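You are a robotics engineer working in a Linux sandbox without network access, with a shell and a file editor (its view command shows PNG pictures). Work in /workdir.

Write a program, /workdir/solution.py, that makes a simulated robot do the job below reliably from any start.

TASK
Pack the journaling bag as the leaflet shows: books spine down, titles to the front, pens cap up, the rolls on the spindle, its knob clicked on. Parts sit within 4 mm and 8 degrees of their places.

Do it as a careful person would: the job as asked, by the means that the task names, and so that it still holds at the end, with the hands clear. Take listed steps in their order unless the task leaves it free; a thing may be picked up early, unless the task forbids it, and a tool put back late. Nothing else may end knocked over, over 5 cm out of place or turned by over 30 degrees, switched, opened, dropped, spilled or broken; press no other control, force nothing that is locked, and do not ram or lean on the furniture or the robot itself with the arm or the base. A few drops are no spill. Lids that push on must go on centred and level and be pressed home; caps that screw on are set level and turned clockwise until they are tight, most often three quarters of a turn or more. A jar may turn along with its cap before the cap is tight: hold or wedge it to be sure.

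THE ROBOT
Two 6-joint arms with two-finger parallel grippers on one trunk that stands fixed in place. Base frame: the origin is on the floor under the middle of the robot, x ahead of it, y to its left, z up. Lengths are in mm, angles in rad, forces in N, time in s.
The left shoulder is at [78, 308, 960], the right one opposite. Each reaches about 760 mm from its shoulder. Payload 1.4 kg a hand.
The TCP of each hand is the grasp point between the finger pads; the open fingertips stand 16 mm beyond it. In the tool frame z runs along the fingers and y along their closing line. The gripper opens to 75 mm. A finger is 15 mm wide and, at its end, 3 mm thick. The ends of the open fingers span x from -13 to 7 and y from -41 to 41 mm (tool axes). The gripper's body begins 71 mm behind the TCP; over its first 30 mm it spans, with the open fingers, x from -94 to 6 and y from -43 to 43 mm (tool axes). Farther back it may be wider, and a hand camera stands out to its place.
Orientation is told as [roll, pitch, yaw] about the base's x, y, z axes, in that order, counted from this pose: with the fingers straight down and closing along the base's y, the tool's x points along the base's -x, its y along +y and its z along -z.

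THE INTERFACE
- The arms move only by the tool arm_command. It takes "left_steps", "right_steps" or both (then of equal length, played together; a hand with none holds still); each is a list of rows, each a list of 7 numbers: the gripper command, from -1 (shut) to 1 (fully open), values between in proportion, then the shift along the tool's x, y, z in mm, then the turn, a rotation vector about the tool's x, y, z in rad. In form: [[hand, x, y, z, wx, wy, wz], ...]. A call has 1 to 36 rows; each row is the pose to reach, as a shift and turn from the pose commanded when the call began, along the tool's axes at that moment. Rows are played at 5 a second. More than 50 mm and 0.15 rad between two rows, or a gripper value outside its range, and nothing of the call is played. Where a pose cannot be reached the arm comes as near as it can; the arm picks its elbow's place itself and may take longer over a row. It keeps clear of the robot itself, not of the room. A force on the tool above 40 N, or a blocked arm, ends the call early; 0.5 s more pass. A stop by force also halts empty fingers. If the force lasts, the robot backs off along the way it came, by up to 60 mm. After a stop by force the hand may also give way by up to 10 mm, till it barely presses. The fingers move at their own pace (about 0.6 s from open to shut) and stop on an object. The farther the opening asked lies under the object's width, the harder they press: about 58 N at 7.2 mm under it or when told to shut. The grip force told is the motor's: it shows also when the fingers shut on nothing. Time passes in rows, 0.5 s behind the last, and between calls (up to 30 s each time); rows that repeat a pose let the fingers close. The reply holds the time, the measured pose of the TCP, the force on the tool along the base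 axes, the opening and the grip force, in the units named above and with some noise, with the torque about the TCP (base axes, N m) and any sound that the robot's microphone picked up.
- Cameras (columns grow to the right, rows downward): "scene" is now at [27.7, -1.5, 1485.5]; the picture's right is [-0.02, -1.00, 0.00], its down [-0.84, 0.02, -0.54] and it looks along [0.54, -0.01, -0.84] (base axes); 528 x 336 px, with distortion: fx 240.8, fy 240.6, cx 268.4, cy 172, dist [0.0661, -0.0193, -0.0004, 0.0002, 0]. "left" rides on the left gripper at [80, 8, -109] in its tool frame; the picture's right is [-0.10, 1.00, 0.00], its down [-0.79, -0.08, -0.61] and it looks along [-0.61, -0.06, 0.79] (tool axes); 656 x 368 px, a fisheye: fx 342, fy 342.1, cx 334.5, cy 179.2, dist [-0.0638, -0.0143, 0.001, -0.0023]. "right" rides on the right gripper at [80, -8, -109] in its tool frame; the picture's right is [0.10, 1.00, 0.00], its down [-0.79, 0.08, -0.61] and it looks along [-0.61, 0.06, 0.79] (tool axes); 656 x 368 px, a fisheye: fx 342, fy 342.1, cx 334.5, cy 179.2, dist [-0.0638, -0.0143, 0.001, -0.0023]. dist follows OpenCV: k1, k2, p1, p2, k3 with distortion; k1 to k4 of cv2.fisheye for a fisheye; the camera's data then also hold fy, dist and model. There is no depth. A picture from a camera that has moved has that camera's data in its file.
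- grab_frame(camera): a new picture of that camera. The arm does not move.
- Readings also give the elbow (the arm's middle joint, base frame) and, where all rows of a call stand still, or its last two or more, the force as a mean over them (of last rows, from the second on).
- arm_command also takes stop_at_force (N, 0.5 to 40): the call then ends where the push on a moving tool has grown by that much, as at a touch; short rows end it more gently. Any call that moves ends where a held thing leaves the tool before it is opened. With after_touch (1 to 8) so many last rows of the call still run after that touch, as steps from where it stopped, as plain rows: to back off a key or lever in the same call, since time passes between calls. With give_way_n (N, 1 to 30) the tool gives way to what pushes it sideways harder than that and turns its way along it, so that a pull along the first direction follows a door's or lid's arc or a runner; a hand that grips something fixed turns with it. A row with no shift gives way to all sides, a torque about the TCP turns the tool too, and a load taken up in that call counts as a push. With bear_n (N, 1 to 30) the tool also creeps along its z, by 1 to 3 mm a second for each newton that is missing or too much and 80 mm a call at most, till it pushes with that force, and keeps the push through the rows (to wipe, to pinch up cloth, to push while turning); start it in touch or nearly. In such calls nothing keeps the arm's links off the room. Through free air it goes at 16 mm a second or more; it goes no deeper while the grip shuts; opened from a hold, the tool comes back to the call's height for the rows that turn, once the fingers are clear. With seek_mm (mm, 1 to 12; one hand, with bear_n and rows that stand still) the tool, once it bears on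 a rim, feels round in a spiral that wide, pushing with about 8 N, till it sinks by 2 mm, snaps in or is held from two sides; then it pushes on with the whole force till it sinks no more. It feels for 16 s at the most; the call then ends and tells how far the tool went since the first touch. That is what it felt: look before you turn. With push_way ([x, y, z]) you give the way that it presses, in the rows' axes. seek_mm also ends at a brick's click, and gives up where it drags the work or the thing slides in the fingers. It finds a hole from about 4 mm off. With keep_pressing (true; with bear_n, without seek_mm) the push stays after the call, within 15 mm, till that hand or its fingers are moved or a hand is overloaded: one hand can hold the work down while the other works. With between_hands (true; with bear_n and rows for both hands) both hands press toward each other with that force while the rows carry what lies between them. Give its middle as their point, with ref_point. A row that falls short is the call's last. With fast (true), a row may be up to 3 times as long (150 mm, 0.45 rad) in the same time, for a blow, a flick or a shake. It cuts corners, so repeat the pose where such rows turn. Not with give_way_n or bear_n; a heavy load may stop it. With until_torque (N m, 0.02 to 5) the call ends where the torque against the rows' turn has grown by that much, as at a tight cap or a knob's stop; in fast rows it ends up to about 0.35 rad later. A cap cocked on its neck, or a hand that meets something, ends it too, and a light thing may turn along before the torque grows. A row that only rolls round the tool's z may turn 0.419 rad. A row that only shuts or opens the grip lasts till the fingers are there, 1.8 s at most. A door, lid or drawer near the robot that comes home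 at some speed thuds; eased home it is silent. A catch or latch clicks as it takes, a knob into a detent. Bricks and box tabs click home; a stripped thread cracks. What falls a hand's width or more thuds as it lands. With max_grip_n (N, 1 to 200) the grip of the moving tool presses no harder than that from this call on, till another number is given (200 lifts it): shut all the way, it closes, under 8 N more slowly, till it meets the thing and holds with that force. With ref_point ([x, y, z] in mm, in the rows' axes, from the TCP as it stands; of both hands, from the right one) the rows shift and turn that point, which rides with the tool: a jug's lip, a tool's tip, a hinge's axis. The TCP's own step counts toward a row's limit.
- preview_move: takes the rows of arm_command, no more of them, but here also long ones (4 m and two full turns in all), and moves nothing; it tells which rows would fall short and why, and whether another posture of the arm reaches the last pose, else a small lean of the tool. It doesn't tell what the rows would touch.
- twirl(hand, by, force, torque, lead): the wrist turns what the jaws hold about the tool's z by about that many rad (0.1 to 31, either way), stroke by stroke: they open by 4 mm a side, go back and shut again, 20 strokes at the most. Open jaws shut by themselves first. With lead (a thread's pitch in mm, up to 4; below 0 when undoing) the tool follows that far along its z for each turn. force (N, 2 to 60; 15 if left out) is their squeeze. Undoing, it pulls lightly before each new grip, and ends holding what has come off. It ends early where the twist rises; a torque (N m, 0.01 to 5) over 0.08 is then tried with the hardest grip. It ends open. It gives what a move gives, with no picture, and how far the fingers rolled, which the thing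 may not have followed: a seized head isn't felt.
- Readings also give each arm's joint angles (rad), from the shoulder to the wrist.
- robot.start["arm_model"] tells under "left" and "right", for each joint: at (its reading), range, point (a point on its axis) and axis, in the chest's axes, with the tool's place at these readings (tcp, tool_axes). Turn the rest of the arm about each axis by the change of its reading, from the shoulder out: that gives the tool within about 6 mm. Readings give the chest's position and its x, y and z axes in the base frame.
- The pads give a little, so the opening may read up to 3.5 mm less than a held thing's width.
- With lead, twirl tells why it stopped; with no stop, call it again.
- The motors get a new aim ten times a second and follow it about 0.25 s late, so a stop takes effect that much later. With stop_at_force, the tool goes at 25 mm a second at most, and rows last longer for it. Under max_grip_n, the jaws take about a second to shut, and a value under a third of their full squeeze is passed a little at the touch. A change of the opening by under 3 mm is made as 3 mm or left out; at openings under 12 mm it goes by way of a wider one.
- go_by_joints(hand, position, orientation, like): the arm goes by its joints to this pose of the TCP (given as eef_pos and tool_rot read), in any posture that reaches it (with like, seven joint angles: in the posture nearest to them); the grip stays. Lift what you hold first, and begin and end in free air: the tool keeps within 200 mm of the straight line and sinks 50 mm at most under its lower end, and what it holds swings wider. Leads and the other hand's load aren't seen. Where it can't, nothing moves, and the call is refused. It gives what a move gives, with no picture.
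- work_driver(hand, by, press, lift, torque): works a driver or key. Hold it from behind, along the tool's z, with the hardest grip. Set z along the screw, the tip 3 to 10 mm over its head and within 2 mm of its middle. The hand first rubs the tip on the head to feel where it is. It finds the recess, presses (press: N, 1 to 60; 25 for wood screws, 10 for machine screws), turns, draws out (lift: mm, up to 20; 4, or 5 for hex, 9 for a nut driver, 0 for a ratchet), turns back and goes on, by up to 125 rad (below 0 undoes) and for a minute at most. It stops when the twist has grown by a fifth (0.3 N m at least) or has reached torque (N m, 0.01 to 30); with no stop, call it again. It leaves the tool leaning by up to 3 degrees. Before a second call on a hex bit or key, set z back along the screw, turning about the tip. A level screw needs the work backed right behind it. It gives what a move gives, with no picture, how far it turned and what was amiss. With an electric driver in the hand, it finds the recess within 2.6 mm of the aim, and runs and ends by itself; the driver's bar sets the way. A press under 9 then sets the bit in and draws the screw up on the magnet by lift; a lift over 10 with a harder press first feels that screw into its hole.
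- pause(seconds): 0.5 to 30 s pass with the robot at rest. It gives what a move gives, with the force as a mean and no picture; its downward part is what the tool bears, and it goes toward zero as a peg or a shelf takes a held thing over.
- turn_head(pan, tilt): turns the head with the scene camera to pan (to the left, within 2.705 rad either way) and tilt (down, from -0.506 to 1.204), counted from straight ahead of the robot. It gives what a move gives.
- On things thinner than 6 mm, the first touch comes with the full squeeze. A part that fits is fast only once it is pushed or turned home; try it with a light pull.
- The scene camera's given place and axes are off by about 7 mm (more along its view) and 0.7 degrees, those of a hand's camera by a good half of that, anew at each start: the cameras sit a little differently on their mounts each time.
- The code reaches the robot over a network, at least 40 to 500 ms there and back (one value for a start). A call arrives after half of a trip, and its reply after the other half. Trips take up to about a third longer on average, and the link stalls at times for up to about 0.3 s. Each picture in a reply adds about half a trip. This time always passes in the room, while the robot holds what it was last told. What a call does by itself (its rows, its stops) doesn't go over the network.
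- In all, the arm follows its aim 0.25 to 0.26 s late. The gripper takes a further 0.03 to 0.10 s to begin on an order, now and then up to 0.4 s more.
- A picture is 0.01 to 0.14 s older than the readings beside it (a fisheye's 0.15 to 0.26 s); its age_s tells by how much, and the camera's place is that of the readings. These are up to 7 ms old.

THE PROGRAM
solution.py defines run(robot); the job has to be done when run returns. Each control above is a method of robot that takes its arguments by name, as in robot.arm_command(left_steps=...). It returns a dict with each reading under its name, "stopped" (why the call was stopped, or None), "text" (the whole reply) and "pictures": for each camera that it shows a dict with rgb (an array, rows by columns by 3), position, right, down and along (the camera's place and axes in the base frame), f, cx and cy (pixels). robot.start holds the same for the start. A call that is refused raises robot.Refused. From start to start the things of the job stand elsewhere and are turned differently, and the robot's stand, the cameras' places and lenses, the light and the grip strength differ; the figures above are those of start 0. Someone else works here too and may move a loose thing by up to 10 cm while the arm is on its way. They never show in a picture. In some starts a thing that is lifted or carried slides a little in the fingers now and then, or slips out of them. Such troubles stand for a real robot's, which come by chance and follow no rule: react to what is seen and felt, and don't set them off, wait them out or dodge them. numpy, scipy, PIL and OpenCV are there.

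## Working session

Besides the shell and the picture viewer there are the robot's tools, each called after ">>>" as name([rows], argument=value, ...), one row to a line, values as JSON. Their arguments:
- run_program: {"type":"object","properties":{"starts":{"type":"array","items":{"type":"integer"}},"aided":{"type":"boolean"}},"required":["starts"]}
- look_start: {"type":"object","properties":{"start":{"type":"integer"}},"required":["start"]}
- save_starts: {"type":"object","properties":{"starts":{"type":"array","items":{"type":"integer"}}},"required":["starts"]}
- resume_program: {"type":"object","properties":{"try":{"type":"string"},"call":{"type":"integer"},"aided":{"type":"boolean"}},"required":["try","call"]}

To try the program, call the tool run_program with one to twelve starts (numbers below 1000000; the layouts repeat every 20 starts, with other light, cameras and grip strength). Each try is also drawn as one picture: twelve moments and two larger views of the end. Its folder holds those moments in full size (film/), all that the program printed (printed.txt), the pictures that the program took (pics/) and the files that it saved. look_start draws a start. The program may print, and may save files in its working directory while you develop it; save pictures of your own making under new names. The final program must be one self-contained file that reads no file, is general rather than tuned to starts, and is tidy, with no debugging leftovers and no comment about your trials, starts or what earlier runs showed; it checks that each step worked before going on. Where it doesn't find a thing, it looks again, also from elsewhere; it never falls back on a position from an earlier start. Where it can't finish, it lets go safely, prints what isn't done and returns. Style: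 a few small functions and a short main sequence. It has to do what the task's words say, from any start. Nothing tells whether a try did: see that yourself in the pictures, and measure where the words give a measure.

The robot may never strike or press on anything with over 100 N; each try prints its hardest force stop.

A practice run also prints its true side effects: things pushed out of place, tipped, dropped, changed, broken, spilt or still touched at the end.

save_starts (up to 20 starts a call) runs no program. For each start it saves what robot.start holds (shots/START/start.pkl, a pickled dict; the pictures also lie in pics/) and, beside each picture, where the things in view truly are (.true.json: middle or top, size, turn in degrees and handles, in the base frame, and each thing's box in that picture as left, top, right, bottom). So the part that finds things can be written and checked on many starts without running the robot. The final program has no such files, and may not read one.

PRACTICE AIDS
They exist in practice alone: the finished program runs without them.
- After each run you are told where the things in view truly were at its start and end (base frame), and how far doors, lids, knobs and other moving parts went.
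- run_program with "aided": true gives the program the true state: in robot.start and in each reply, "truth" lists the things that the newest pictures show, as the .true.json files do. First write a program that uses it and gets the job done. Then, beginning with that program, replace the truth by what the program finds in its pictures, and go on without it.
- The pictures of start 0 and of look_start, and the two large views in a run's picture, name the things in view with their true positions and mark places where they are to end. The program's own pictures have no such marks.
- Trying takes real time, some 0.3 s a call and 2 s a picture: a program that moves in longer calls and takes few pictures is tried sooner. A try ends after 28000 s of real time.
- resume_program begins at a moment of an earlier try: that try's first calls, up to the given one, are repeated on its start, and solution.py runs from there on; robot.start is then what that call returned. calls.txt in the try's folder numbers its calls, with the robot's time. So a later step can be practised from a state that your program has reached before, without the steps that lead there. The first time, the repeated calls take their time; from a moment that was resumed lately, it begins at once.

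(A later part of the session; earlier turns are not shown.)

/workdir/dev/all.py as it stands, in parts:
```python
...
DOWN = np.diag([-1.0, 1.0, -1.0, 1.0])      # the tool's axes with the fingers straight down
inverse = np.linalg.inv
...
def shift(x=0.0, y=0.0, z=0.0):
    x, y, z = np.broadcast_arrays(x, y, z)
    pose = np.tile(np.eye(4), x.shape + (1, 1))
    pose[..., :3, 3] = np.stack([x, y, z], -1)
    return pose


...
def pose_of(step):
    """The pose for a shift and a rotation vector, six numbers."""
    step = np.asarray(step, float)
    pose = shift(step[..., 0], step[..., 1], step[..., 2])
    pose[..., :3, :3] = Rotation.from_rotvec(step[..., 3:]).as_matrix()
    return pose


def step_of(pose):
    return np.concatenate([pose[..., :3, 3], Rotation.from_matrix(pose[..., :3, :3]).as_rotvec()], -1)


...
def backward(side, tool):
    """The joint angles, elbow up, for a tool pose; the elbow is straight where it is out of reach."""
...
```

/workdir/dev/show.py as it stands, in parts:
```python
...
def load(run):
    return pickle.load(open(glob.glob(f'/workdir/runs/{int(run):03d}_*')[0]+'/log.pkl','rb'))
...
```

>>> run_program(starts=[20,21,22,23,24,25,26,27], aided=true)

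```text
start 20: the program ran to its end; ended at 316 s after 133 calls; force stops 0; side effects: kit ruler is still touched; picture: runs/014_start20/film.png
truly, at the start (base frame, mm): journaling bag middle [530.0, -145.0, 805.0], turned -90.0 degrees; ticket album middle [462.0, 110.0, 796.0], turned -95.0 degrees; pocket diary middle [499.0, 106.0, 802.0], turned -95.0 degrees; sketchbook middle [537.0, 103.0, 808.0], turned -95.0 degrees; travel journal middle [575.0, 100.0, 816.0], turned -95.0 degrees; felt pen middle [509.0, -382.0, 823.0], turned -92.0 degrees; felt pen middle [557.0, -331.0, 823.0], turned -92.0 degrees; felt pen middle [462.0, -432.0, 823.0], turned -92.0 degrees; felt pen middle [555.0, -383.0, 823.0], turned -92.0 degrees; felt pen middle [508.0, -434.0, 823.0], turned -92.0 degrees; short ruler middle [515.0, -330.0, 831.0], turned -92.0 degrees; paste stick middle [463.0, -380.0, 810.0], turned -92.0 degrees; sleeved eraser middle [419.0, -327.0, 798.0], turned -92.0 degrees; correction roller middle [397.0, -137.0, 786.0], turned 100.0 degrees; peg stamp middle [615.0, -437.0, 780.0], turned 148.0 degrees; small ink pad middle [502.0, -504.0, 777.0], turned 123.0 degrees
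truly, at the end (base frame, mm): journaling bag middle [531.0, -145.0, 805.0], turned -90.0 degrees; ticket album middle [530.0, -101.0, 805.0], turned -90.0 degrees; pocket diary middle [548.0, -95.0, 829.0], turned -89.0 degrees; sketchbook middle [537.0, 103.0, 808.0], turned -95.0 degrees; travel journal middle [575.0, 100.0, 816.0], turned -95.0 degrees; felt pen middle [509.0, -382.0, 823.0], turned -91.0 degrees; felt pen middle [556.0, -331.0, 823.0], turned -92.0 degrees; felt pen middle [462.0, -432.0, 823.0], turned -92.0 degrees; felt pen middle [555.0, -383.0, 823.0], turned -92.0 degrees; felt pen middle [508.0, -434.0, 823.0], turned -92.0 degrees; short ruler middle [507.0, -199.0, 880.0], turned -90.0 degrees; paste stick middle [463.0, -380.0, 810.0], turned -87.0 degrees; sleeved eraser middle [476.0, -46.0, 813.0], turned -90.0 degrees; correction roller middle [397.0, -137.0, 786.0], turned 100.0 degrees; peg stamp middle [615.0, -437.0, 780.0], turned 148.0 degrees; dotted tape roll middle [558.0, 247.0, 757.0], turned -99.0 degrees
end real 722s cpu 37s rss 291 {'arm_command': 519, 'turn_head': 1, 'grab_frame': 162}

start 21: the program ran to its end; ended at 320 s after 115 calls; force stops 0; side effects: kit glue is still touched; picture: runs/014_start21/film.png
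truly, at the start (base frame, mm): journaling bag middle [524.0, -32.0, 805.0], turned -91.0 degrees; ticket album middle [464.0, 230.0, 796.0], turned -91.0 degrees; pocket diary middle [502.0, 230.0, 802.0], turned -91.0 degrees; sketchbook middle [540.0, 229.0, 808.0], turned -91.0 degrees; travel journal middle [578.0, 228.0, 816.0], turned -91.0 degrees; felt pen middle [494.0, -283.0, 823.0], turned -87.0 degrees; felt pen middle [537.0, -229.0, 823.0], turned -87.0 degrees; felt pen middle [451.0, -337.0, 823.0], turned -87.0 degrees; felt pen middle [540.0, -280.0, 823.0], turned -87.0 degrees; felt pen middle [496.0, -335.0, 823.0], turned -87.0 degrees; short ruler middle [495.0, -231.0, 831.0], turned -87.0 degrees; paste stick middle [448.0, -285.0, 810.0], turned -87.0 degrees; sleeved eraser middle [399.0, -236.0, 798.0], turned -87.0 degrees; correction roller middle [517.0, -381.0, 786.0], turned 46.0 degrees; peg stamp middle [379.0, -130.0, 780.0], turned -25.0 degrees; small ink pad middle [459.0, -404.0, 777.0], turned 174.0 degrees
truly, at the end (base frame, mm): journaling bag middle [524.0, -32.0, 805.0], turned -91.0 degrees; ticket album middle [525.0, 15.0, 805.0], turned -91.0 degrees; pocket diary middle [543.0, 19.0, 830.0], turned -91.0 degrees; sketchbook middle [540.0, 229.0, 808.0], turned -91.0 degrees; travel journal middle [578.0, 228.0, 816.0], turned -91.0 degrees; felt pen middle [494.0, -283.0, 823.0], turned -87.0 degrees; felt pen middle [537.0, -228.0, 823.0], turned -87.0 degrees; felt pen middle [450.0, -337.0, 823.0], turned -87.0 degrees; felt pen middle [540.0, -280.0, 823.0], turned -87.0 degrees; felt pen middle [496.0, -335.0, 823.0], turned -87.0 degrees; short ruler middle [495.0, -231.0, 831.0], turned -87.0 degrees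; paste stick middle [509.0, -132.0, 848.0], turned -76.0 degrees; sleeved eraser middle [472.0, 70.0, 813.0], turned -91.0 degrees; correction roller middle [517.0, -381.0, 786.0], turned 46.0 degrees; peg stamp middle [379.0, -130.0, 780.0], turned -25.0 degrees; small ink pad middle [459.0, -404.0, 777.0], turned 174.0 degrees
end real 686s cpu 34s rss 291 {'arm_command': 477, 'turn_head': 2, 'grab_frame': 165}

start 22: the program ran to its end; ended at 284 s after 114 calls; force stops 0; side effects: kit glue is still touched; picture: runs/014_start22/film.png
truly, at the start (base frame, mm): journaling bag middle [396.0, -40.0, 805.0], turned -95.0 degrees; ticket album middle [330.0, 213.0, 796.0], turned -83.0 degrees; pocket diary middle [368.0, 217.0, 802.0], turned -83.0 degrees; sketchbook middle [405.0, 222.0, 808.0], turned -83.0 degrees; travel journal middle [443.0, 227.0, 816.0], turned -83.0 degrees; felt pen middle [414.0, -294.0, 823.0], turned -94.0 degrees; felt pen middle [464.0, -245.0, 823.0], turned -94.0 degrees; felt pen middle [365.0, -343.0, 823.0], turned -94.0 degrees; felt pen middle [460.0, -297.0, 823.0], turned -94.0 degrees; felt pen middle [411.0, -346.0, 823.0], turned -94.0 degrees; short ruler middle [421.0, -243.0, 831.0], turned -94.0 degrees; paste stick middle [368.0, -291.0, 810.0], turned -94.0 degrees; sleeved eraser middle [326.0, -237.0, 798.0], turned -94.0 degrees; correction roller middle [342.0, -409.0, 786.0], turned 4.0 degrees; peg stamp middle [529.0, -19.0, 780.0], turned 14.0 degrees; small ink pad middle [282.0, -366.0, 777.0], turned 61.0 degrees
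truly, at the end (base frame, mm): journaling bag middle [396.0, -40.0, 805.0], turned -95.0 degrees; ticket album middle [400.0, 3.0, 805.0], turned -95.0 degrees; pocket diary middle [417.0, 3.0, 811.0], turned -96.0 degrees; sketchbook middle [405.0, 222.0, 808.0], turned -83.0 degrees; travel journal middle [443.0, 227.0, 816.0], turned -83.0 degrees; felt pen middle [414.0, -294.0, 823.0], turned -94.0 degrees; felt pen middle [464.0, -245.0, 823.0], turned -94.0 degrees; felt pen middle [365.0, -343.0, 823.0], turned -94.0 degrees; felt pen middle [460.0, -297.0, 823.0], turned -94.0 degrees; felt pen middle [411.0, -346.0, 823.0], turned -94.0 degrees; short ruler middle [421.0, -243.0, 831.0], turned -94.0 degrees; paste stick middle [370.0, -145.0, 847.0], turned -110.0 degrees; sleeved eraser middle [351.0, 65.0, 813.0], turned -95.0 degrees; peg stamp middle [529.0, -19.0, 780.0], turned 14.0 degrees; small ink pad middle [282.0, -366.0, 777.0], turned 61.0 degrees; dotted tape roll middle [427.0, 382.0, 757.0], turned -88.0 degrees
end real 653s cpu 35s rss 287 {'arm_command': 455, 'turn_head': 3, 'grab_frame': 155}

start 23: the program ran to its end; ended at 264 s after 112 calls; force stops 0; side effects: kit glue is still touched; picture: runs/014_start23/film.png
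truly, at the start (base frame, mm): journaling bag middle [380.0, 5.0, 805.0], turned -90.0 degrees; ticket album middle [365.0, 275.0, 796.0], turned -99.0 degrees; pocket diary middle [402.0, 269.0, 802.0], turned -99.0 degrees; sketchbook middle [440.0, 263.0, 808.0], turned -99.0 degrees; travel journal middle [477.0, 257.0, 816.0], turned -99.0 degrees; felt pen middle [403.0, -233.0, 823.0], turned -86.0 degrees; felt pen middle [445.0, -178.0, 823.0], turned -86.0 degrees; felt pen middle [360.0, -288.0, 823.0], turned -86.0 degrees; felt pen middle [448.0, -230.0, 823.0], turned -86.0 degrees; felt pen middle [406.0, -285.0, 823.0], turned -86.0 degrees; short ruler middle [403.0, -181.0, 831.0], turned -86.0 degrees; paste stick middle [357.0, -236.0, 810.0], turned -86.0 degrees; sleeved eraser middle [307.0, -187.0, 798.0], turned -86.0 degrees; correction roller middle [231.0, -92.0, 786.0], turned 128.0 degrees; peg stamp middle [486.0, -40.0, 780.0], turned 25.0 degrees; small ink pad middle [400.0, -360.0, 777.0], turned -98.0 degrees
truly, at the end (base frame, mm): journaling bag middle [380.0, 5.0, 805.0], turned -90.0 degrees; ticket album middle [380.0, 50.0, 805.0], turned -90.0 degrees; pocket diary middle [402.0, 269.0, 802.0], turned -99.0 degrees; sketchbook middle [440.0, 263.0, 808.0], turned -99.0 degrees; travel journal middle [477.0, 257.0, 816.0], turned -99.0 degrees; felt pen middle [403.0, -233.0, 823.0], turned -86.0 degrees; felt pen middle [445.0, -178.0, 823.0], turned -86.0 degrees; felt pen middle [360.0, -288.0, 823.0], turned -86.0 degrees; felt pen middle [448.0, -230.0, 823.0], turned -86.0 degrees; felt pen middle [406.0, -285.0, 823.0], turned -86.0 degrees; short ruler middle [403.0, -181.0, 831.0], turned -86.0 degrees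; paste stick middle [365.0, -99.0, 847.0], turned -89.0 degrees; sleeved eraser middle [325.0, 106.0, 813.0], turned -90.0 degrees; correction roller middle [231.0, -92.0, 786.0], turned 128.0 degrees; peg stamp middle [486.0, -40.0, 780.0], turned 25.0 degrees; small ink pad middle [400.0, -360.0, 777.0], turned -98.0 degrees
end real 618s cpu 37s rss 289 {'arm_command': 437, 'turn_head': 2, 'grab_frame': 141}

start 24: the program ran to its end; ended at 266 s after 114 calls; force stops 0; side effects: kit glue is still touched; picture: runs/014_start24/film.png
truly, at the start (base frame, mm): journaling bag middle [504.0, -7.0, 805.0], turned -76.0 degrees; ticket album middle [384.0, 269.0, 796.0], turned -96.0 degrees; pocket diary middle [422.0, 265.0, 802.0], turned -96.0 degrees; sketchbook middle [460.0, 261.0, 808.0], turned -96.0 degrees; travel journal middle [497.0, 257.0, 816.0], turned -96.0 degrees; felt pen middle [486.0, -265.0, 823.0], turned -80.0 degrees; felt pen middle [523.0, -206.0, 823.0], turned -80.0 degrees; felt pen middle [450.0, -325.0, 823.0], turned -80.0 degrees; felt pen middle [532.0, -258.0, 823.0], turned -80.0 degrees; felt pen middle [495.0, -317.0, 823.0], turned -80.0 degrees; short ruler middle [481.0, -214.0, 831.0], turned -80.0 degrees; paste stick middle [441.0, -273.0, 810.0], turned -80.0 degrees; sleeved eraser middle [387.0, -230.0, 798.0], turned -80.0 degrees; correction roller middle [340.0, -195.0, 786.0], turned -55.0 degrees; peg stamp middle [334.0, -112.0, 780.0], turned 51.0 degrees; small ink pad middle [325.0, -250.0, 777.0], turned 80.0 degrees
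truly, at the end (base frame, mm): journaling bag middle [504.0, -7.0, 805.0], turned -76.0 degrees; ticket album middle [492.0, 35.0, 805.0], turned -76.0 degrees; pocket diary middle [509.0, 42.0, 811.0], turned -76.0 degrees; sketchbook middle [460.0, 261.0, 808.0], turned -96.0 degrees; travel journal middle [497.0, 257.0, 816.0], turned -96.0 degrees; felt pen middle [486.0, -266.0, 823.0], turned -80.0 degrees; felt pen middle [523.0, -206.0, 823.0], turned -80.0 degrees; felt pen middle [450.0, -325.0, 823.0], turned -80.0 degrees; felt pen middle [532.0, -258.0, 823.0], turned -80.0 degrees; felt pen middle [495.0, -317.0, 823.0], turned -80.0 degrees; short ruler middle [481.0, -214.0, 831.0], turned -80.0 degrees; paste stick middle [513.0, -113.0, 847.0], turned -60.0 degrees; sleeved eraser middle [427.0, 78.0, 813.0], turned -77.0 degrees; correction roller middle [340.0, -195.0, 786.0], turned -55.0 degrees; peg stamp middle [334.0, -112.0, 780.0], turned 51.0 degrees; small ink pad middle [325.0, -250.0, 777.0], turned 80.0 degrees
end real 637s cpu 37s rss 299 {'arm_command': 445, 'turn_head': 2, 'grab_frame': 145}

start 25: the program ran to its end; ended at 254 s after 112 calls; force stops 0; side effects: kit glue is still touched; picture: runs/014_start25/film.png
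truly, at the start (base frame, mm): journaling bag middle [384.0, -46.0, 805.0], turned -90.0 degrees; ticket album middle [270.0, 216.0, 796.0], turned -85.0 degrees; pocket diary middle [308.0, 220.0, 802.0], turned -85.0 degrees; sketchbook middle [346.0, 224.0, 808.0], turned -85.0 degrees; travel journal middle [383.0, 227.0, 816.0], turned -85.0 degrees; felt pen middle [373.0, -295.0, 823.0], turned -90.0 degrees; felt pen middle [419.0, -243.0, 823.0], turned -90.0 degrees; felt pen middle [327.0, -347.0, 823.0], turned -90.0 degrees; felt pen middle [419.0, -295.0, 823.0], turned -90.0 degrees; felt pen middle [373.0, -347.0, 823.0], turned -90.0 degrees; short ruler middle [376.0, -243.0, 831.0], turned -90.0 degrees; paste stick middle [327.0, -295.0, 810.0], turned -90.0 degrees; sleeved eraser middle [281.0, -243.0, 798.0], turned -90.0 degrees; correction roller middle [279.0, -183.0, 786.0], turned -117.0 degrees; peg stamp middle [256.0, -391.0, 780.0], turned -157.0 degrees; small ink pad middle [505.0, -248.0, 777.0], turned 136.0 degrees
truly, at the end (base frame, mm): journaling bag middle [384.0, -46.0, 805.0], turned -89.0 degrees; ticket album middle [383.0, 0.0, 805.0], turned -89.0 degrees; pocket diary middle [401.0, -2.0, 811.0], turned -90.0 degrees; sketchbook middle [346.0, 224.0, 808.0], turned -85.0 degrees; travel journal middle [383.0, 227.0, 816.0], turned -85.0 degrees; felt pen middle [373.0, -295.0, 823.0], turned -90.0 degrees; felt pen middle [419.0, -243.0, 823.0], turned -90.0 degrees; felt pen middle [327.0, -347.0, 823.0], turned -90.0 degrees; felt pen middle [419.0, -295.0, 823.0], turned -90.0 degrees; felt pen middle [373.0, -347.0, 823.0], turned -90.0 degrees; short ruler middle [377.0, -243.0, 831.0], turned -90.0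 degrees; paste stick middle [366.0, -152.0, 847.0], turned -103.0 degrees; sleeved eraser middle [330.0, 52.0, 813.0], turned -90.0 degrees; correction roller middle [279.0, -183.0, 786.0], turned -117.0 degrees; peg stamp middle [256.0, -391.0, 780.0], turned -157.0 degrees; small ink pad middle [505.0, -248.0, 777.0], turned 136.0 degrees
end real 605s cpu 34s rss 288 {'arm_command': 416, 'turn_head': 2, 'grab_frame': 144}

start 26: the program ran to its end; ended at 190 s after 62 calls; force stops 0; side effects: kit album is still touched; picture: runs/014_start26/film.png
truly, at the start (base frame, mm): journaling bag middle [434.0, -43.0, 805.0], turned -89.0 degrees; ticket album middle [334.0, 214.0, 796.0], turned -87.0 degrees; pocket diary middle [372.0, 216.0, 802.0], turned -87.0 degrees; sketchbook middle [410.0, 218.0, 808.0], turned -87.0 degrees; travel journal middle [448.0, 220.0, 816.0], turned -87.0 degrees; felt pen middle [410.0, -282.0, 823.0], turned -87.0 degrees; felt pen middle [453.0, -228.0, 823.0], turned -87.0 degrees; felt pen middle [366.0, -336.0, 823.0], turned -87.0 degrees; felt pen middle [456.0, -280.0, 823.0], turned -87.0 degrees; felt pen middle [412.0, -334.0, 823.0], turned -87.0 degrees; short ruler middle [411.0, -230.0, 831.0], turned -87.0 degrees; paste stick middle [364.0, -284.0, 810.0], turned -87.0 degrees; sleeved eraser middle [316.0, -234.0, 798.0], turned -87.0 degrees; correction roller middle [310.0, -157.0, 786.0], turned 5.0 degrees; peg stamp middle [529.0, -209.0, 780.0], turned 113.0 degrees; small ink pad middle [351.0, -407.0, 777.0], turned 168.0 degrees
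truly, at the end (base frame, mm): journaling bag middle [434.0, -43.0, 805.0], turned -89.0 degrees; ticket album middle [419.0, 13.0, 846.0], turned -89.0 degrees; pocket diary middle [372.0, 216.0, 802.0], turned -87.0 degrees; sketchbook middle [410.0, 218.0, 808.0], turned -87.0 degrees; travel journal middle [448.0, 220.0, 816.0], turned -87.0 degrees; felt pen middle [410.0, -282.0, 823.0], turned -87.0 degrees; felt pen middle [453.0, -228.0, 823.0], turned -87.0 degrees; felt pen middle [366.0, -336.0, 823.0], turned -87.0 degrees; felt pen middle [456.0, -280.0, 823.0], turned -87.0 degrees; felt pen middle [412.0, -334.0, 823.0], turned -87.0 degrees; short ruler middle [411.0, -230.0, 831.0], turned -87.0 degrees; paste stick middle [364.0, -284.0, 810.0], turned -87.0 degrees; sleeved eraser middle [316.0, -234.0, 798.0], turned -87.0 degrees; correction roller middle [310.0, -157.0, 786.0], turned 5.0 degrees; peg stamp middle [529.0, -209.0, 780.0], turned 113.0 degrees; small ink pad middle [351.0, -407.0, 777.0], turned 168.0 degrees
end real 425s cpu 23s rss 285 {'arm_command': 281, 'turn_head': 3, 'grab_frame': 113}

start 27: the program ran to its end; ended at 290 s after 116 calls; force stops 0; side effects: kit glue is still touched; picture: runs/014_start27/film.png
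truly, at the start (base frame, mm): journaling bag middle [476.0, -162.0, 805.0], turned -90.0 degrees; ticket album middle [476.0, 109.0, 796.0], turned -90.0 degrees; pocket diary middle [514.0, 109.0, 802.0], turned -90.0 degrees; sketchbook middle [552.0, 109.0, 808.0], turned -90.0 degrees; travel journal middle [590.0, 109.0, 816.0], turned -90.0 degrees; felt pen middle [523.0, -395.0, 823.0], turned -90.0 degrees; felt pen middle [569.0, -343.0, 823.0], turned -90.0 degrees; felt pen middle [477.0, -447.0, 823.0], turned -90.0 degrees; felt pen middle [569.0, -395.0, 823.0], turned -90.0 degrees; felt pen middle [523.0, -447.0, 823.0], turned -90.0 degrees; short ruler middle [526.0, -343.0, 831.0], turned -90.0 degrees; paste stick middle [477.0, -395.0, 810.0], turned -90.0 degrees; sleeved eraser middle [431.0, -343.0, 798.0], turned -90.0 degrees; correction roller middle [664.0, -257.0, 786.0], turned 177.0 degrees; peg stamp middle [610.0, -344.0, 780.0], turned -19.0 degrees; small ink pad middle [384.0, -489.0, 777.0], turned -132.0 degrees
truly, at the end (base frame, mm): journaling bag middle [476.0, -162.0, 805.0], turned -89.0 degrees; ticket album middle [475.0, -115.0, 805.0], turned -89.0 degrees; pocket diary middle [493.0, -117.0, 811.0], turned -89.0 degrees; sketchbook middle [552.0, 109.0, 808.0], turned -90.0 degrees; travel journal middle [590.0, 109.0, 816.0], turned -90.0 degrees; felt pen middle [523.0, -395.0, 823.0], turned -90.0 degrees; felt pen middle [569.0, -343.0, 823.0], turned -90.0 degrees; felt pen middle [477.0, -447.0, 823.0], turned -90.0 degrees; felt pen middle [569.0, -395.0, 823.0], turned -90.0 degrees; felt pen middle [523.0, -447.0, 823.0], turned -90.0 degrees; short ruler middle [526.0, -343.0, 831.0], turned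 -90.0 degrees; paste stick middle [459.0, -267.0, 847.0], turned -104.0 degrees; sleeved eraser middle [420.0, -63.0, 813.0], turned -89.0 degrees; correction roller middle [664.0, -257.0, 786.0], turned 177.0 degrees; peg stamp middle [610.0, -344.0, 780.0], turned -19.0 degrees; small ink pad middle [384.0, -489.0, 777.0], turned -132.0 degrees
end real 647s cpu 31s rss 289 {'arm_command': 453, 'turn_head': 1, 'grab_frame': 160}
```

```bash
cd /workdir; for s in 20 26; do echo "#### $s"; sed -n '/checkpoint/,$p' runs/014_start$s/notes.txt | cut -c1-330; done
```

```text
#### 20
[46] checkpoint cal
[46] ==== ticket album right 0.9 w10 [27.4 -0.  73.4] [-0.4  0.  -0.9]
[49] look r rack:0.38/323/2.2 ticket:0.40/578/1.3
[51] look r rack:0.42/620/1.8 ticket:0.42/795/0.8
[53] put cost [0.2] gap 0 opening 9.3
[55] look r bag:0.55/2419/1.8 rack:0.36/62/0.3 ticket:0.47/867/0.7
[55] above xyz [-0.3  1.2 74.8] deg [ 0.4  0.3 -0.9] F [ 3.3 -0.1 -0.6]
[55] twist [-1. -1. -1.] joints [0.3, 0.87, 0.84, 1.25, 1.19, -1.17]
[56] hover xyz [ 1.5  3.3 53.6] deg [ 1.  -0.1 -1.1] F [-0.4  0.4  0. ] sag [ 3.4 -3.4 -8.1  5.5 -1.3  1.8]
[57] look r bag:0.57/2652/1.8 ticket:0.47/875/0.1
[57] seen xyz [ 0.2  3.5 53.8] deg [ 1.   0.1 -0.9] F [-0.4  0.4  0. ]
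[58] near xyz [ 1.1 -0.8 42.5] deg [-0.1 -0.2 -0.3] F [-0.7 -0.4 -1.3] sag [ 2.8 -4.5 -5.6 -0.1 -0.9  0. ]
[59] pushed xyz [ 1.3 -0.7 26.3] deg [-0.2 -0.3 -0.1] F [1.5 0.  0.1]
[60] down xyz [-1.1  0.2  0.2] deg [-0.2  0.3  0. ] F [1.7 0.  3. ]
[63] look r bag:0.60/2988/0.6 ticket:0.47/613/2.5
[63] left xyz [0.7 0.1 2.4] deg [-0.4  0.6  0.1] F 
[63] ==== pocket diary right 3.2 w12 [32.1 -0.  89.9] [-0.5  0.  -0.9]
[66] look r rack:0.47/664/1.7 pocket:0.27/736/0.5
[68] look r rack:0.49/756/0.8 pocket:0.30/848/0.9
[70] put cost [0.5] gap 5 opening 11.2
[72] look r bag:0.49/1110/2.4 rack:0.51/278/1.1 pocket:0.32/670/2.0
[72] above xyz [  6.    3.9 106.2] deg [ 3.6  1.7 -0.6] F [-6.2 -1.  -2.9]
[72] twist [-1.  0.  1.] joints [0.22, 0.87, 0.6, 1.4, 1.03, -1.24]
[73] hover xyz [ 3.3  3.3 47. ] deg [-0.3 -0.6  0.5] F [ 4.7  1.2 -0.7] sag [  0.5  -7.5 -20.9   5.5  -8.   -1.4]
[74] look r bag:0.53/1894/0.7 rack:0.51/146/0.6 pocket:0.34/649/0.2
[74] seen xyz [-0.6  1.4 45.1] deg [-0.4 -0.4  0.9] F [ 4.7  1.2 -0.7]
[75] near xyz [ 0.6  1.8 43.9] deg [ 0.  -0.1  0.4] F [ 0.2 -0.6 -1.4] sag [ -0.4 -11.1  -8.6  -3.2  -8.    0.5]
[76] pushed xyz [ 1.2  2.1 38.7] deg [0.3 0.4 0. ] F [1.4 0.1 1.1]
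[77] look r bag:0.54/1968/1.0 rack:0.49/127/0.2 pocket:0.32/582/0.2
[77] contact xyz [ 2.   3.3 38.5] deg [0.3 0.2 0. ] F [1.4 0.1 1.1]
[78] SEEK xyz [-12.    2.8  32.8] deg [-0.4  4.8  0.3] F [-2.1  3.   7.5] time_s: 199.9 | left_eef_pos: [186.3, 505.7, 1028.8] | left_tool_rot: [0.052, -0.079, 0.941] | left_force: [-0.6, 0.3, -0.1] | left_mean force: [0.3, 0.25, 0.09] | left_wrist_torque: [0.04, 0.03, 0.04] | left_gripper_width: 74.9 | left_finger_force: 0.1 | 
[79] look r bag:0.53/1851/1.5 rack:0.41/129/2.1 pocket:0.43/492/1.3
[79] sought xyz [10.5  1.8 31.7] deg [-0.8 -8.7  0.7] F [-2.1  3.   7.5] bag moved [3.2 0.8]
[82] look r bag:0.52/2508/2.7 pocket:0.21/656/4.4
[82] left xyz [0. 0. 0.] deg [-0. -0.  0.] F 
[82] ==== eraser right 1.0 w22 [-0.  -2.1 53.7] [ 0.   0.3 -1. ]
[85] look r bag:0.54/1612/2.6 block:0.50/1176/1.7 eraser:0.60/212/0.4
[87] look r bag:0.46/1015/2.8 block:0.47/1203/1.5 eraser:0.57/267/0.8
[89] put cost [0.1] gap 0 opening 18.9
[91] look r bag:0.50/3027/1.7 rack:0.49/1029/1.8 block:0.41/121/0.5 eraser:0.21/276/0.6
[91] above xyz [ 10.4 -15.5  68.7] deg [-2.1 -1.3 -0.2] F [-2.7 -2.1 -0.9]
[91] twist [1. 0. 1.] joints [0.55, 0.8, 0.98, 1.13, 1.7, 0.6]
[92] hover xyz [-2.5  5.6 33.3] deg [0.3 0.5 0.9] F [-0.2 -0.6  0. ] sag [ 22.5 -55.6 -86.1 119.5 -80.8  26.2]
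[93] look r bag:0.49/2970/1.0 rack:0.49/1062/0.9 eraser:0.23/265/0.8
[93] seen xyz [-1.7  6.  33.6] deg [0.2 0.5 0.9] F [-0.2 -0.6  0. ]
[94] near xyz [ 1.4 -0.3 20.2] deg [-0.6  0.1  0.1] F [ 1.6  0.2 -0.4] sag [ 26.8 -55.6 -83.7 119.1 -75.2  29.2]
[95] pushed xyz [ 0.3  1.6 15.3] deg [ 0.1  0.1 -0.1] F [ 1.2  0.4 -0.2]
[96] down xyz [ 2.3 -0.2 -1.8] deg [-0.9 -0.6 -0.2] F [-3.  -2.2  4.3]
[99] look r bag:0.50/3062/1.6 rack:0.48/1066/0.2 eraser:0.44/158/1.3
[99] left xyz [ 0.2  0.2 -1.2] deg [ 0.5  0.1 -0.1] F 
[99] ==== paste stick right 0.3 w20 [-1.  -0.3 78.9] [ 0.1  0.  -1. ]
[102] look r bag:0.54/1104/0.6 block:0.45/1052/0.8 paste :0.52/194/0.1
[104] look r bag:0.53/575/1.5 block:0.46/1141/1.7 paste :0.55/177/0.7
[106] put cost [0.] gap 0 opening 0.0
[108] look r bag:0.51/2501/0.4 block:0.43/537/0.2 paste :0.10/200/1.5
[108] above xyz [-4.4 -9.1 79.3] deg [-1.1  1.2 -0.2] F [-0.5  0.5  0.4]
[108] twist [ 1. -1. -1.] joints [0.29, 0.68, 1.07, 1.37, 1.8, -1.48]
[109] hover xyz [ 0.6  6.8 49.2] deg [ 1.4  0.7 -0. ] F [0.1 0.8 0.4] sag [ 13.  -41.5 -71.2 114.4 -83.7   1.2]
[110] look r bag:0.52/2290/1.1 block:0.43/692/0.3 paste :0.04/202/1.1
[110] seen xyz [ 1.9  8.1 49.9] deg [ 1.3  0.7 -0.3] F [0.1 0.8 0.4]
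[111] near xyz [ 3.8  2.9 36.7] deg [-0.   0.1 -0.4] F [ 0.1 -0.6  0.6] sag [ 15.7 -49.3 -61.4 109.6 -83.4   1.3]
[112] pushed xyz [ 3.6  4.3 25.9] deg [-0.1  0.   0.1] F [0.1 0.1 1.1]
[113] down xyz [ 3.4  4.8 -5.4] deg [-0.2 -0.1 -0.3] F [ 0.1 -0.2  0.3]
[116] look r bag:0.50/2345/1.2 block:0.42/735/0.5 paste :0.10/85/2.2
[116] left xyz [0. 0. 0.] deg [ 0. -0. -0.] F 
[116] ==== ruler right 0.2 w4 [ -0.   0. 144.] [ 0. -0. -1.]
[120] look r bag:0.50/280/1.0 block:0.41/1068/1.1 ruler:0.34/169/0.0
[122] look r bag:0.51/458/0.9 block:0.41/1203/0.6 ruler:0.21/221/0.2
[124] put cost [0.1] gap 0 opening 2.6
[126] look r bag:0.46/1645/2.6 block:0.45/526/1.4 ruler:0.31/215/1.6
[126] above xyz [ 4.5 -8.6 58.1] deg [ 1.5 -0.5  0.3] F [-3.1 -0.2 -1.1]
[126] twist [1. 0. 0.] joints [0.13, 0.6, 1.07, 1.4, 1.57, 1.75]
[127] hover xyz [ 0.4 -3.8 55.6] deg [-0.2  0.7  0.1] F [-3.6 -0.5 -0.7] sag [  4.7 -14.6 -94.6 112.1 -83.5 -13.3]
[128] look r bag:0.46/1615/0.5 block:0.44/528/0.4 ruler:0.40/192/0.2
[128] seen xyz [-0.3 -2.3 55.5] deg [-0.1  0.7  0.1] F [-3.6 -0.5 -0.7]
[129] near xyz [ 0.2  1.6 45.7] deg [0.2 0.4 0. ] F [-0.2  0.1 -0.4] sag [   7.8  -12.7 -106.1  126.1  -79.2   -8.3]
[130] pushed xyz [ 1.2  2.2 40.8] deg [ 0.3 -0.2 -0.1] F [2.7 0.8 3.6]
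[131] look r bag:0.47/1726/1.9 block:0.47/514/0.6 ruler:0.46/188/0.2
[131] contact xyz [ 1.7  2.9 40.6] deg [ 0.3 -0.4 -0.3] F [2.7 0.8 3.6]
[132] SEEK xyz [ 2.   7.3 38.9] deg [ 1.5  1.9 -0. ] F [ 2.4 -0.2 12.2] time_s: 316.2 | left_eef_pos: [185.9, 505.2, 1029.1] | left_tool_rot: [0.049, -0.078, 0.941] | left_force: [0.4, -0.6, -0.2] | left_mean force: [0.19, 0.16, 0.02] | left_wrist_torque: [0.01, 0.02, -0.01] | left_gripper_width: 74.9 | left_finger_force: 0.0 | 
[133] look r bag:0.45/1720/2.3 block:0.45/521/0.4 ruler:0.43/145/2.2
[133] sought xyz [ 1.9  7.  40.9] deg [ 1.3  2.1 -0.1] F [ 2.4 -0.2 12.2] bag moved [ 0. -0.]
[133] FAILED
#### 26
[46] checkpoint cal
[46] ==== ticket album left 0.3 w10 [ 0.  0. 74.] [-0. -0. -1.]
[49] look l bag:0.51/466/2.8 rack:0.35/727/2.9 ticket:0.47/777/1.2
[51] look l bag:0.61/120/1.0 rack:0.37/594/1.2 ticket:0.50/1026/1.5
[53] put cost [0.] gap 0 opening 9.2
[55] look l bag:0.59/2605/1.1 block:0.32/74/0.3 ticket:0.53/811/3.0
[55] above xyz [ 8.8  9.2 69.8] deg [ 2.7 -2.1  0. ] F [-4.4  4.1 -1.7]
[55] twist [0. 1. 1.] joints [0.76, 0.99, 0.62, 1.4, 1.55, -0.81]
[56] hover xyz [17.2 14.4 53.1] deg [ 2.2 -2.7  0.4] F [ 1.3 -1.3 -1.6] sag [ -1.4 -12.8  16.5  97.2   1.7   1.3]
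[57] look l bag:0.58/2922/2.7 block:0.35/65/0.1 ticket:0.52/867/0.3
[57] seen xyz [13.9 14.7 52.5] deg [ 2.2 -2.4  0.7] F [ 1.3 -1.3 -1.6]
[58] near xyz [-14.2 -15.   44.2] deg [-2.8  2.6  0.2] F [ 5.3 -3.6 -0.2] sag [-3.5 -8.2  2.2 41.   1.7  0.5]
[59] pushed xyz [-12.4 -10.6  41.7] deg [-1.3  1.7  0. ] F [ 1.1 -1.6  3.1]
[60] look l bag:0.60/3341/2.0 ticket:0.46/877/0.3
[60] contact xyz [-13.7 -12.6  42.3] deg [-1.7  1.9  0.1] F [ 1.1 -1.6  3.1]
[61] SEEK xyz [-10.9 -12.6  39.5] deg [1.4 1.4 0.2] F [0.4 3.  8.9] time_s: 189.6 | left_eef_pos: [412.8, -4.2, 880.5] | left_tool_rot: [0.057, -0.051, -1.572] | left_force: [0.4, 3.0, 8.9] | left_mean force: [-0.52, 1.69, 7.97] | left_wrist_torque: [-0.34, 0.04, 0.01] | left_gripper_width: 9.2 | left_finger_force: 55.4 | left_j
[62] look l bag:0.61/3343/3.9 ticket:0.53/872/0.2
[62] sought xyz [-13.6 -11.3  41.1] deg [1.4 1.5 0.3] F [0.4 3.  8.9] bag moved [ 2.2 -2.4]
[62] FAILED
```

```bash
cd /workdir/dev; cat > txt.py <<'E'
# txt.py run start : unusual lines of the replies
import pickle,sys,glob
D=pickle.load(open(f'/workdir/runs/{int(sys.argv[1]):03d}_start{sys.argv[2]}/log.pkl','rb'))
std=('time_s','left_','right_','chest','head pan','left joints allow','right joints allow')
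for i,e in enumerate(D['log'],1):
    if e is None or e[0]=='grab_frame': continue
    L=[l for l in e[2]['text'].split('\n') if l.strip() and not l.startswith(std)]
    if L: print(i,e[0],' | '.join(L)[:420])
E
for s in 20 21 26; do echo "## $s"; python txt.py 14 $s; done
```

```text
## 20
78 arm_command the right tool went since the first touch: [1.0, 8.2, -6.1]
132 arm_command the right tool went since the first touch: [2.0, -3.7, 0.1]
## 21
77 arm_command the left tool went since the first touch: [0.3, 5.8, -7.0] | stopped in row 12 (left hand): it sank and bears again, or is held from two sides; the commanded pose is now the measured one
114 arm_command the right tool went since the first touch: [1.9, 2.5, 0.1]
## 26
61 arm_command the left tool went since the first touch: [-2.9, -0.3, -0.2]
```

```bash
cd /workdir/dev; cat t.py; cat > t.py <<'E'
# t.py run start from to : commanded against read joints
from lib import *
D=pickle.load(open(f'/workdir/runs/{int(sys.argv[1]):03d}_start{sys.argv[2]}/log.pkl','rb'))
def rd(r,a):
    p=shift(*r[a+'_eef_pos']); p[:3,:3]=Rotation.from_euler('xyz',r[a+'_tool_rot']).as_matrix(); return p@DOWN
cmd={a:rd(D['start'],a) for a in ('left','right')}
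np.set_printoptions(precision=2)
for i,(w,k,r) in enumerate(D['log'],1):
    if w!='arm_command': continue
    a='left' if 'left_steps' in k else 'right'; s=1 if a=='right' else -1
    rows=cmd[a]@pose_of(np.array(k[a+'_steps'])[:,1:]); cmd[a]=rows[-1]; q=backward(s,rows); got=backward(s,rd(r,a))
    lag=(q[-1]-got)*1e3
    if int(sys.argv[3])<=i<=int(sys.argv[4]): print(i,a[0],len(rows),'t%.1f'%r['time_s'],'read',got,'lag',lag.round().astype(int),'minelb %.2f maxpitch %.2f'%(q[:,2].min(),q[:,3].max()),'d',step_of(inverse(rd(r,a))@cmd[a])[:3].round())
    if np.abs(lag).max()>35 or 'bear_n' in k: cmd[a]=rd(r,a)
E
python t.py 14 26 46 62; python t.py 14 20 68 95
```

```text
from show import *
from scipy.optimize import least_squares
D=load(sys.argv[1] if len(sys.argv)>1 else 10)
def rd(r,h):
    p=shift(*r[h+'_eef_pos']); p[:3,:3]=Rotation.from_euler('xyz',r[h+'_tool_rot']).as_matrix(); return p@DOWN
for h,side in(('left',-1),('right',1)):
    C0=rd(D['start'],h); rec=[]; rel=np.eye(4); q=backward(side,C0)
    for i,(w,kw,r) in enumerate(D['log'],1):
        if w=='arm_command' and h+'_steps' in kw:
            rows=rel@pose_of(np.array(kw[h+'_steps'])[:,1:]); rel=rows[-1]; q2=backward(side,rd(r,h)); rec.append((i,rows,q,q2,np.array(r[h+'_force']),kw[h+'_steps'][-1][0],r[h+'_gripper_width'])); q=q2
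    def res(x): return np.array([backward(side,C0@pose_of(x)@rows[-1])-q2 for i,rows,q,q2,*_ in rec])
    x=least_squares(lambda x:res(x).ravel()*100,np.zeros(6),loss='soft_l1',x_scale=[1,1,1,.01,.01,.01]).x; print(h,x*(1,1,1,1e3,1e3,1e3))
    for (i,rows,q,q2,F,g,wd),e in zip(rec,res(x)):
        c=backward(side,C0@pose_of(x)@rows); last=c[-1]-c[max(-5,-len(c))]
        print(f'{i:3d} n{len(rows):2d} {"H" if g==-1 else " "} err',' '.join(f'{v*1e3:4.0f}' for v in e),'| moved',' '.join(f'{v*1e3:5.0f}' for v in q2-q),'| last',' '.join(f'{v*1e3:4.0f}' for v in last),'| q',q2[1:4].round(1))
47 r 11 t140.6 read [-1.   -0.01  1.61  1.44  1.58  0.03] lag [ -5 -13  13   4  -8  -7] minelb 1.33 maxpitch 1.44 d [ 4. -0. -1.]
48 l 29 t147.4 read [ 0.45  0.15  2.07  0.86  1.54 -1.08] lag [ 9  9  3 -3 -3 -5] minelb 1.55 maxpitch 1.43 d [-2. -2.  3.]
50 l 7 t150.7 read [ 0.47  0.25  2.16  0.68  1.55 -1.08] lag [  4  11   6 -10   8  10] minelb 2.08 maxpitch 0.84 d [ 1. -2.  4.]
52 l 3 t153.7 read [ 0.47  0.25  2.16  0.67  1.55 -1.07] lag [ 4 10  2 -2  7  6] minelb 2.17 maxpitch 0.67 d [ 1. -2.  3.]
53 l 7 t156.0 read [ 0.47  0.18  2.09  0.81  1.55 -1.07] lag [  2 -18 -12  11   4   5] minelb 2.08 maxpitch 0.82 d [-2.  3. -7.]
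54 l 15 t160.1 read [ 0.76  0.99  0.62  1.4   1.55 -0.81] lag [ -5  12 -27  57  -4  -3] minelb 0.60 maxpitch 1.46 d [ 8. -5. -2.]
56 l 7 t163.4 read [ 0.76  1.05  0.56  1.39  1.53 -0.8 ] lag [ 5 -2 19 55  8 -2] minelb 0.58 maxpitch 1.45 d [ 11. -13.   1.]
58 l 13 t167.8 read [ 0.76  1.01  0.7   1.43  1.54 -0.81] lag [  1 -25   5 -73   4  -1] minelb 0.57 maxpitch 1.41 d [-13.  13.  -9.]
59 l 13 t171.3 read [ 0.76  0.97  0.78  1.36  1.54 -0.81] lag [  1  32 -20 -50  -4   1] minelb 0.70 maxpitch 1.42 d [-10.   9.  11.]
61 l 12 t189.6 read [ 0.78  0.89  0.94  1.24  1.57 -0.79] lag [ -20   78 -153  117  -32  -23] minelb 0.78 maxpitch 1.36 d [ 2.  5. -2.]
69 r 3 t167.8 read [ 0.65  1.1   0.64  0.95  1.19 -0.68] lag [ -4 -22   9 -11   1   2] minelb 0.65 maxpitch 0.94 d [-6. -4. -8.]
70 r 7 t169.8 read [ 0.64  1.11  0.48  1.09  1.19 -0.68] lag [ -5 -17 -12  -6  -1   1] minelb 0.47 maxpitch 1.09 d [ -9.  -5. -10.]
71 r 15 t173.8 read [ 0.22  0.86  0.63  1.4   1.03 -1.24] lag [  6  21 -39  14  -3   4] minelb 0.45 maxpitch 1.41 d [-4. -2.  2.]
73 r 11 t177.2 read [ 0.25  0.99  0.61  1.36  1.06 -1.24] lag [ -9 -44  31 -17 -11   1] minelb 0.52 maxpitch 1.43 d [ -5.  -1. -14.]
75 r 5 t179.5 read [ 0.24  0.96  0.68  1.31  1.06 -1.24] lag [-1 -3 10 -7  2  2] minelb 0.62 maxpitch 1.35 d [ 1. -0.  1.]
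76 r 8 t181.7 read [ 0.23  0.93  0.76  1.25  1.05 -1.23] lag [  0   5  27 -26   5   2] minelb 0.70 maxpitch 1.30 d [ 6. -0.  8.]
78 r 12 t199.9 read [ 0.22  0.93  0.81  1.2   0.97 -1.25] lag [ 16   2 -20  26  89  14] minelb 0.79 maxpitch 1.23 d [ 5.  1. -3.]
80 r 3 t202.2 read [ 0.2   0.98  0.81  1.18  1.02 -1.26] lag [ 16 -44  -7  18 -52  10] minelb 0.81 maxpitch 1.20 d [-27.   6. -14.]
81 r 6 t204.0 read [ 0.19  1.08  0.58  1.37  1.09 -1.26] lag [ -7   6 -48  25 -10  -2] minelb 0.53 maxpitch 1.40 d [-4. -3. -9.]
83 r 22 t210.0 read [-0.09  0.31  1.88  0.57  1.58 -0.  ] lag [13  2 -5 76  6 17] minelb 0.52 maxpitch 1.42 d [17.  5. -4.]
84 r 5 t211.7 read [-0.08  0.29  1.91  0.64  1.58  0.01] lag [  4 -27   2   6 -15   3] minelb 1.85 maxpitch 0.65 d [-2.  4. -8.]
86 r 7 t214.4 read [-0.09  0.39  2.01  0.42  1.55  0.  ] lag [ -6   0  -3   1 -18 -18] minelb 1.93 maxpitch 0.61 d [-1.  0. -1.]
88 r 3 t216.2 read [-0.09  0.39  2.01  0.42  1.55 -0.  ] lag [ -3  -1  -3   0 -13 -12] minelb 2.00 maxpitch 0.42 d [-2.  0. -1.]
89 r 6 t218.1 read [-0.09  0.32  1.97  0.53  1.55 -0.  ] lag [  4 -29 -18   8  -9  -4] minelb 1.95 maxpitch 0.54 d [-12.   3. -11.]
90 r 15 t221.8 read [0.55 0.8  0.98 1.14 1.7  0.6 ] lag [  9  -1 -19  11  11   1] minelb 0.96 maxpitch 1.15 d [-2.  3. -5.]
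92 r 10 t225.1 read [0.54 0.85 1.03 0.98 1.69 0.58] lag [ 4 -3  3 -3  5 -4] minelb 0.96 maxpitch 1.12 d [ 0.  1. -1.]
94 r 8 t227.9 read [0.55 0.85 1.09 0.94 1.7  0.59] lag [  7 -23   0  -1  10  -2] minelb 1.04 maxpitch 0.97 d [ -4.   3. -10.]
95 r 6 t229.7 read [0.55 0.85 1.11 0.91 1.7  0.6 ] lag [  8 -19   7 -10  12  -2] minelb 1.10 maxpitch 0.93 d [-3.  3. -7.]
```

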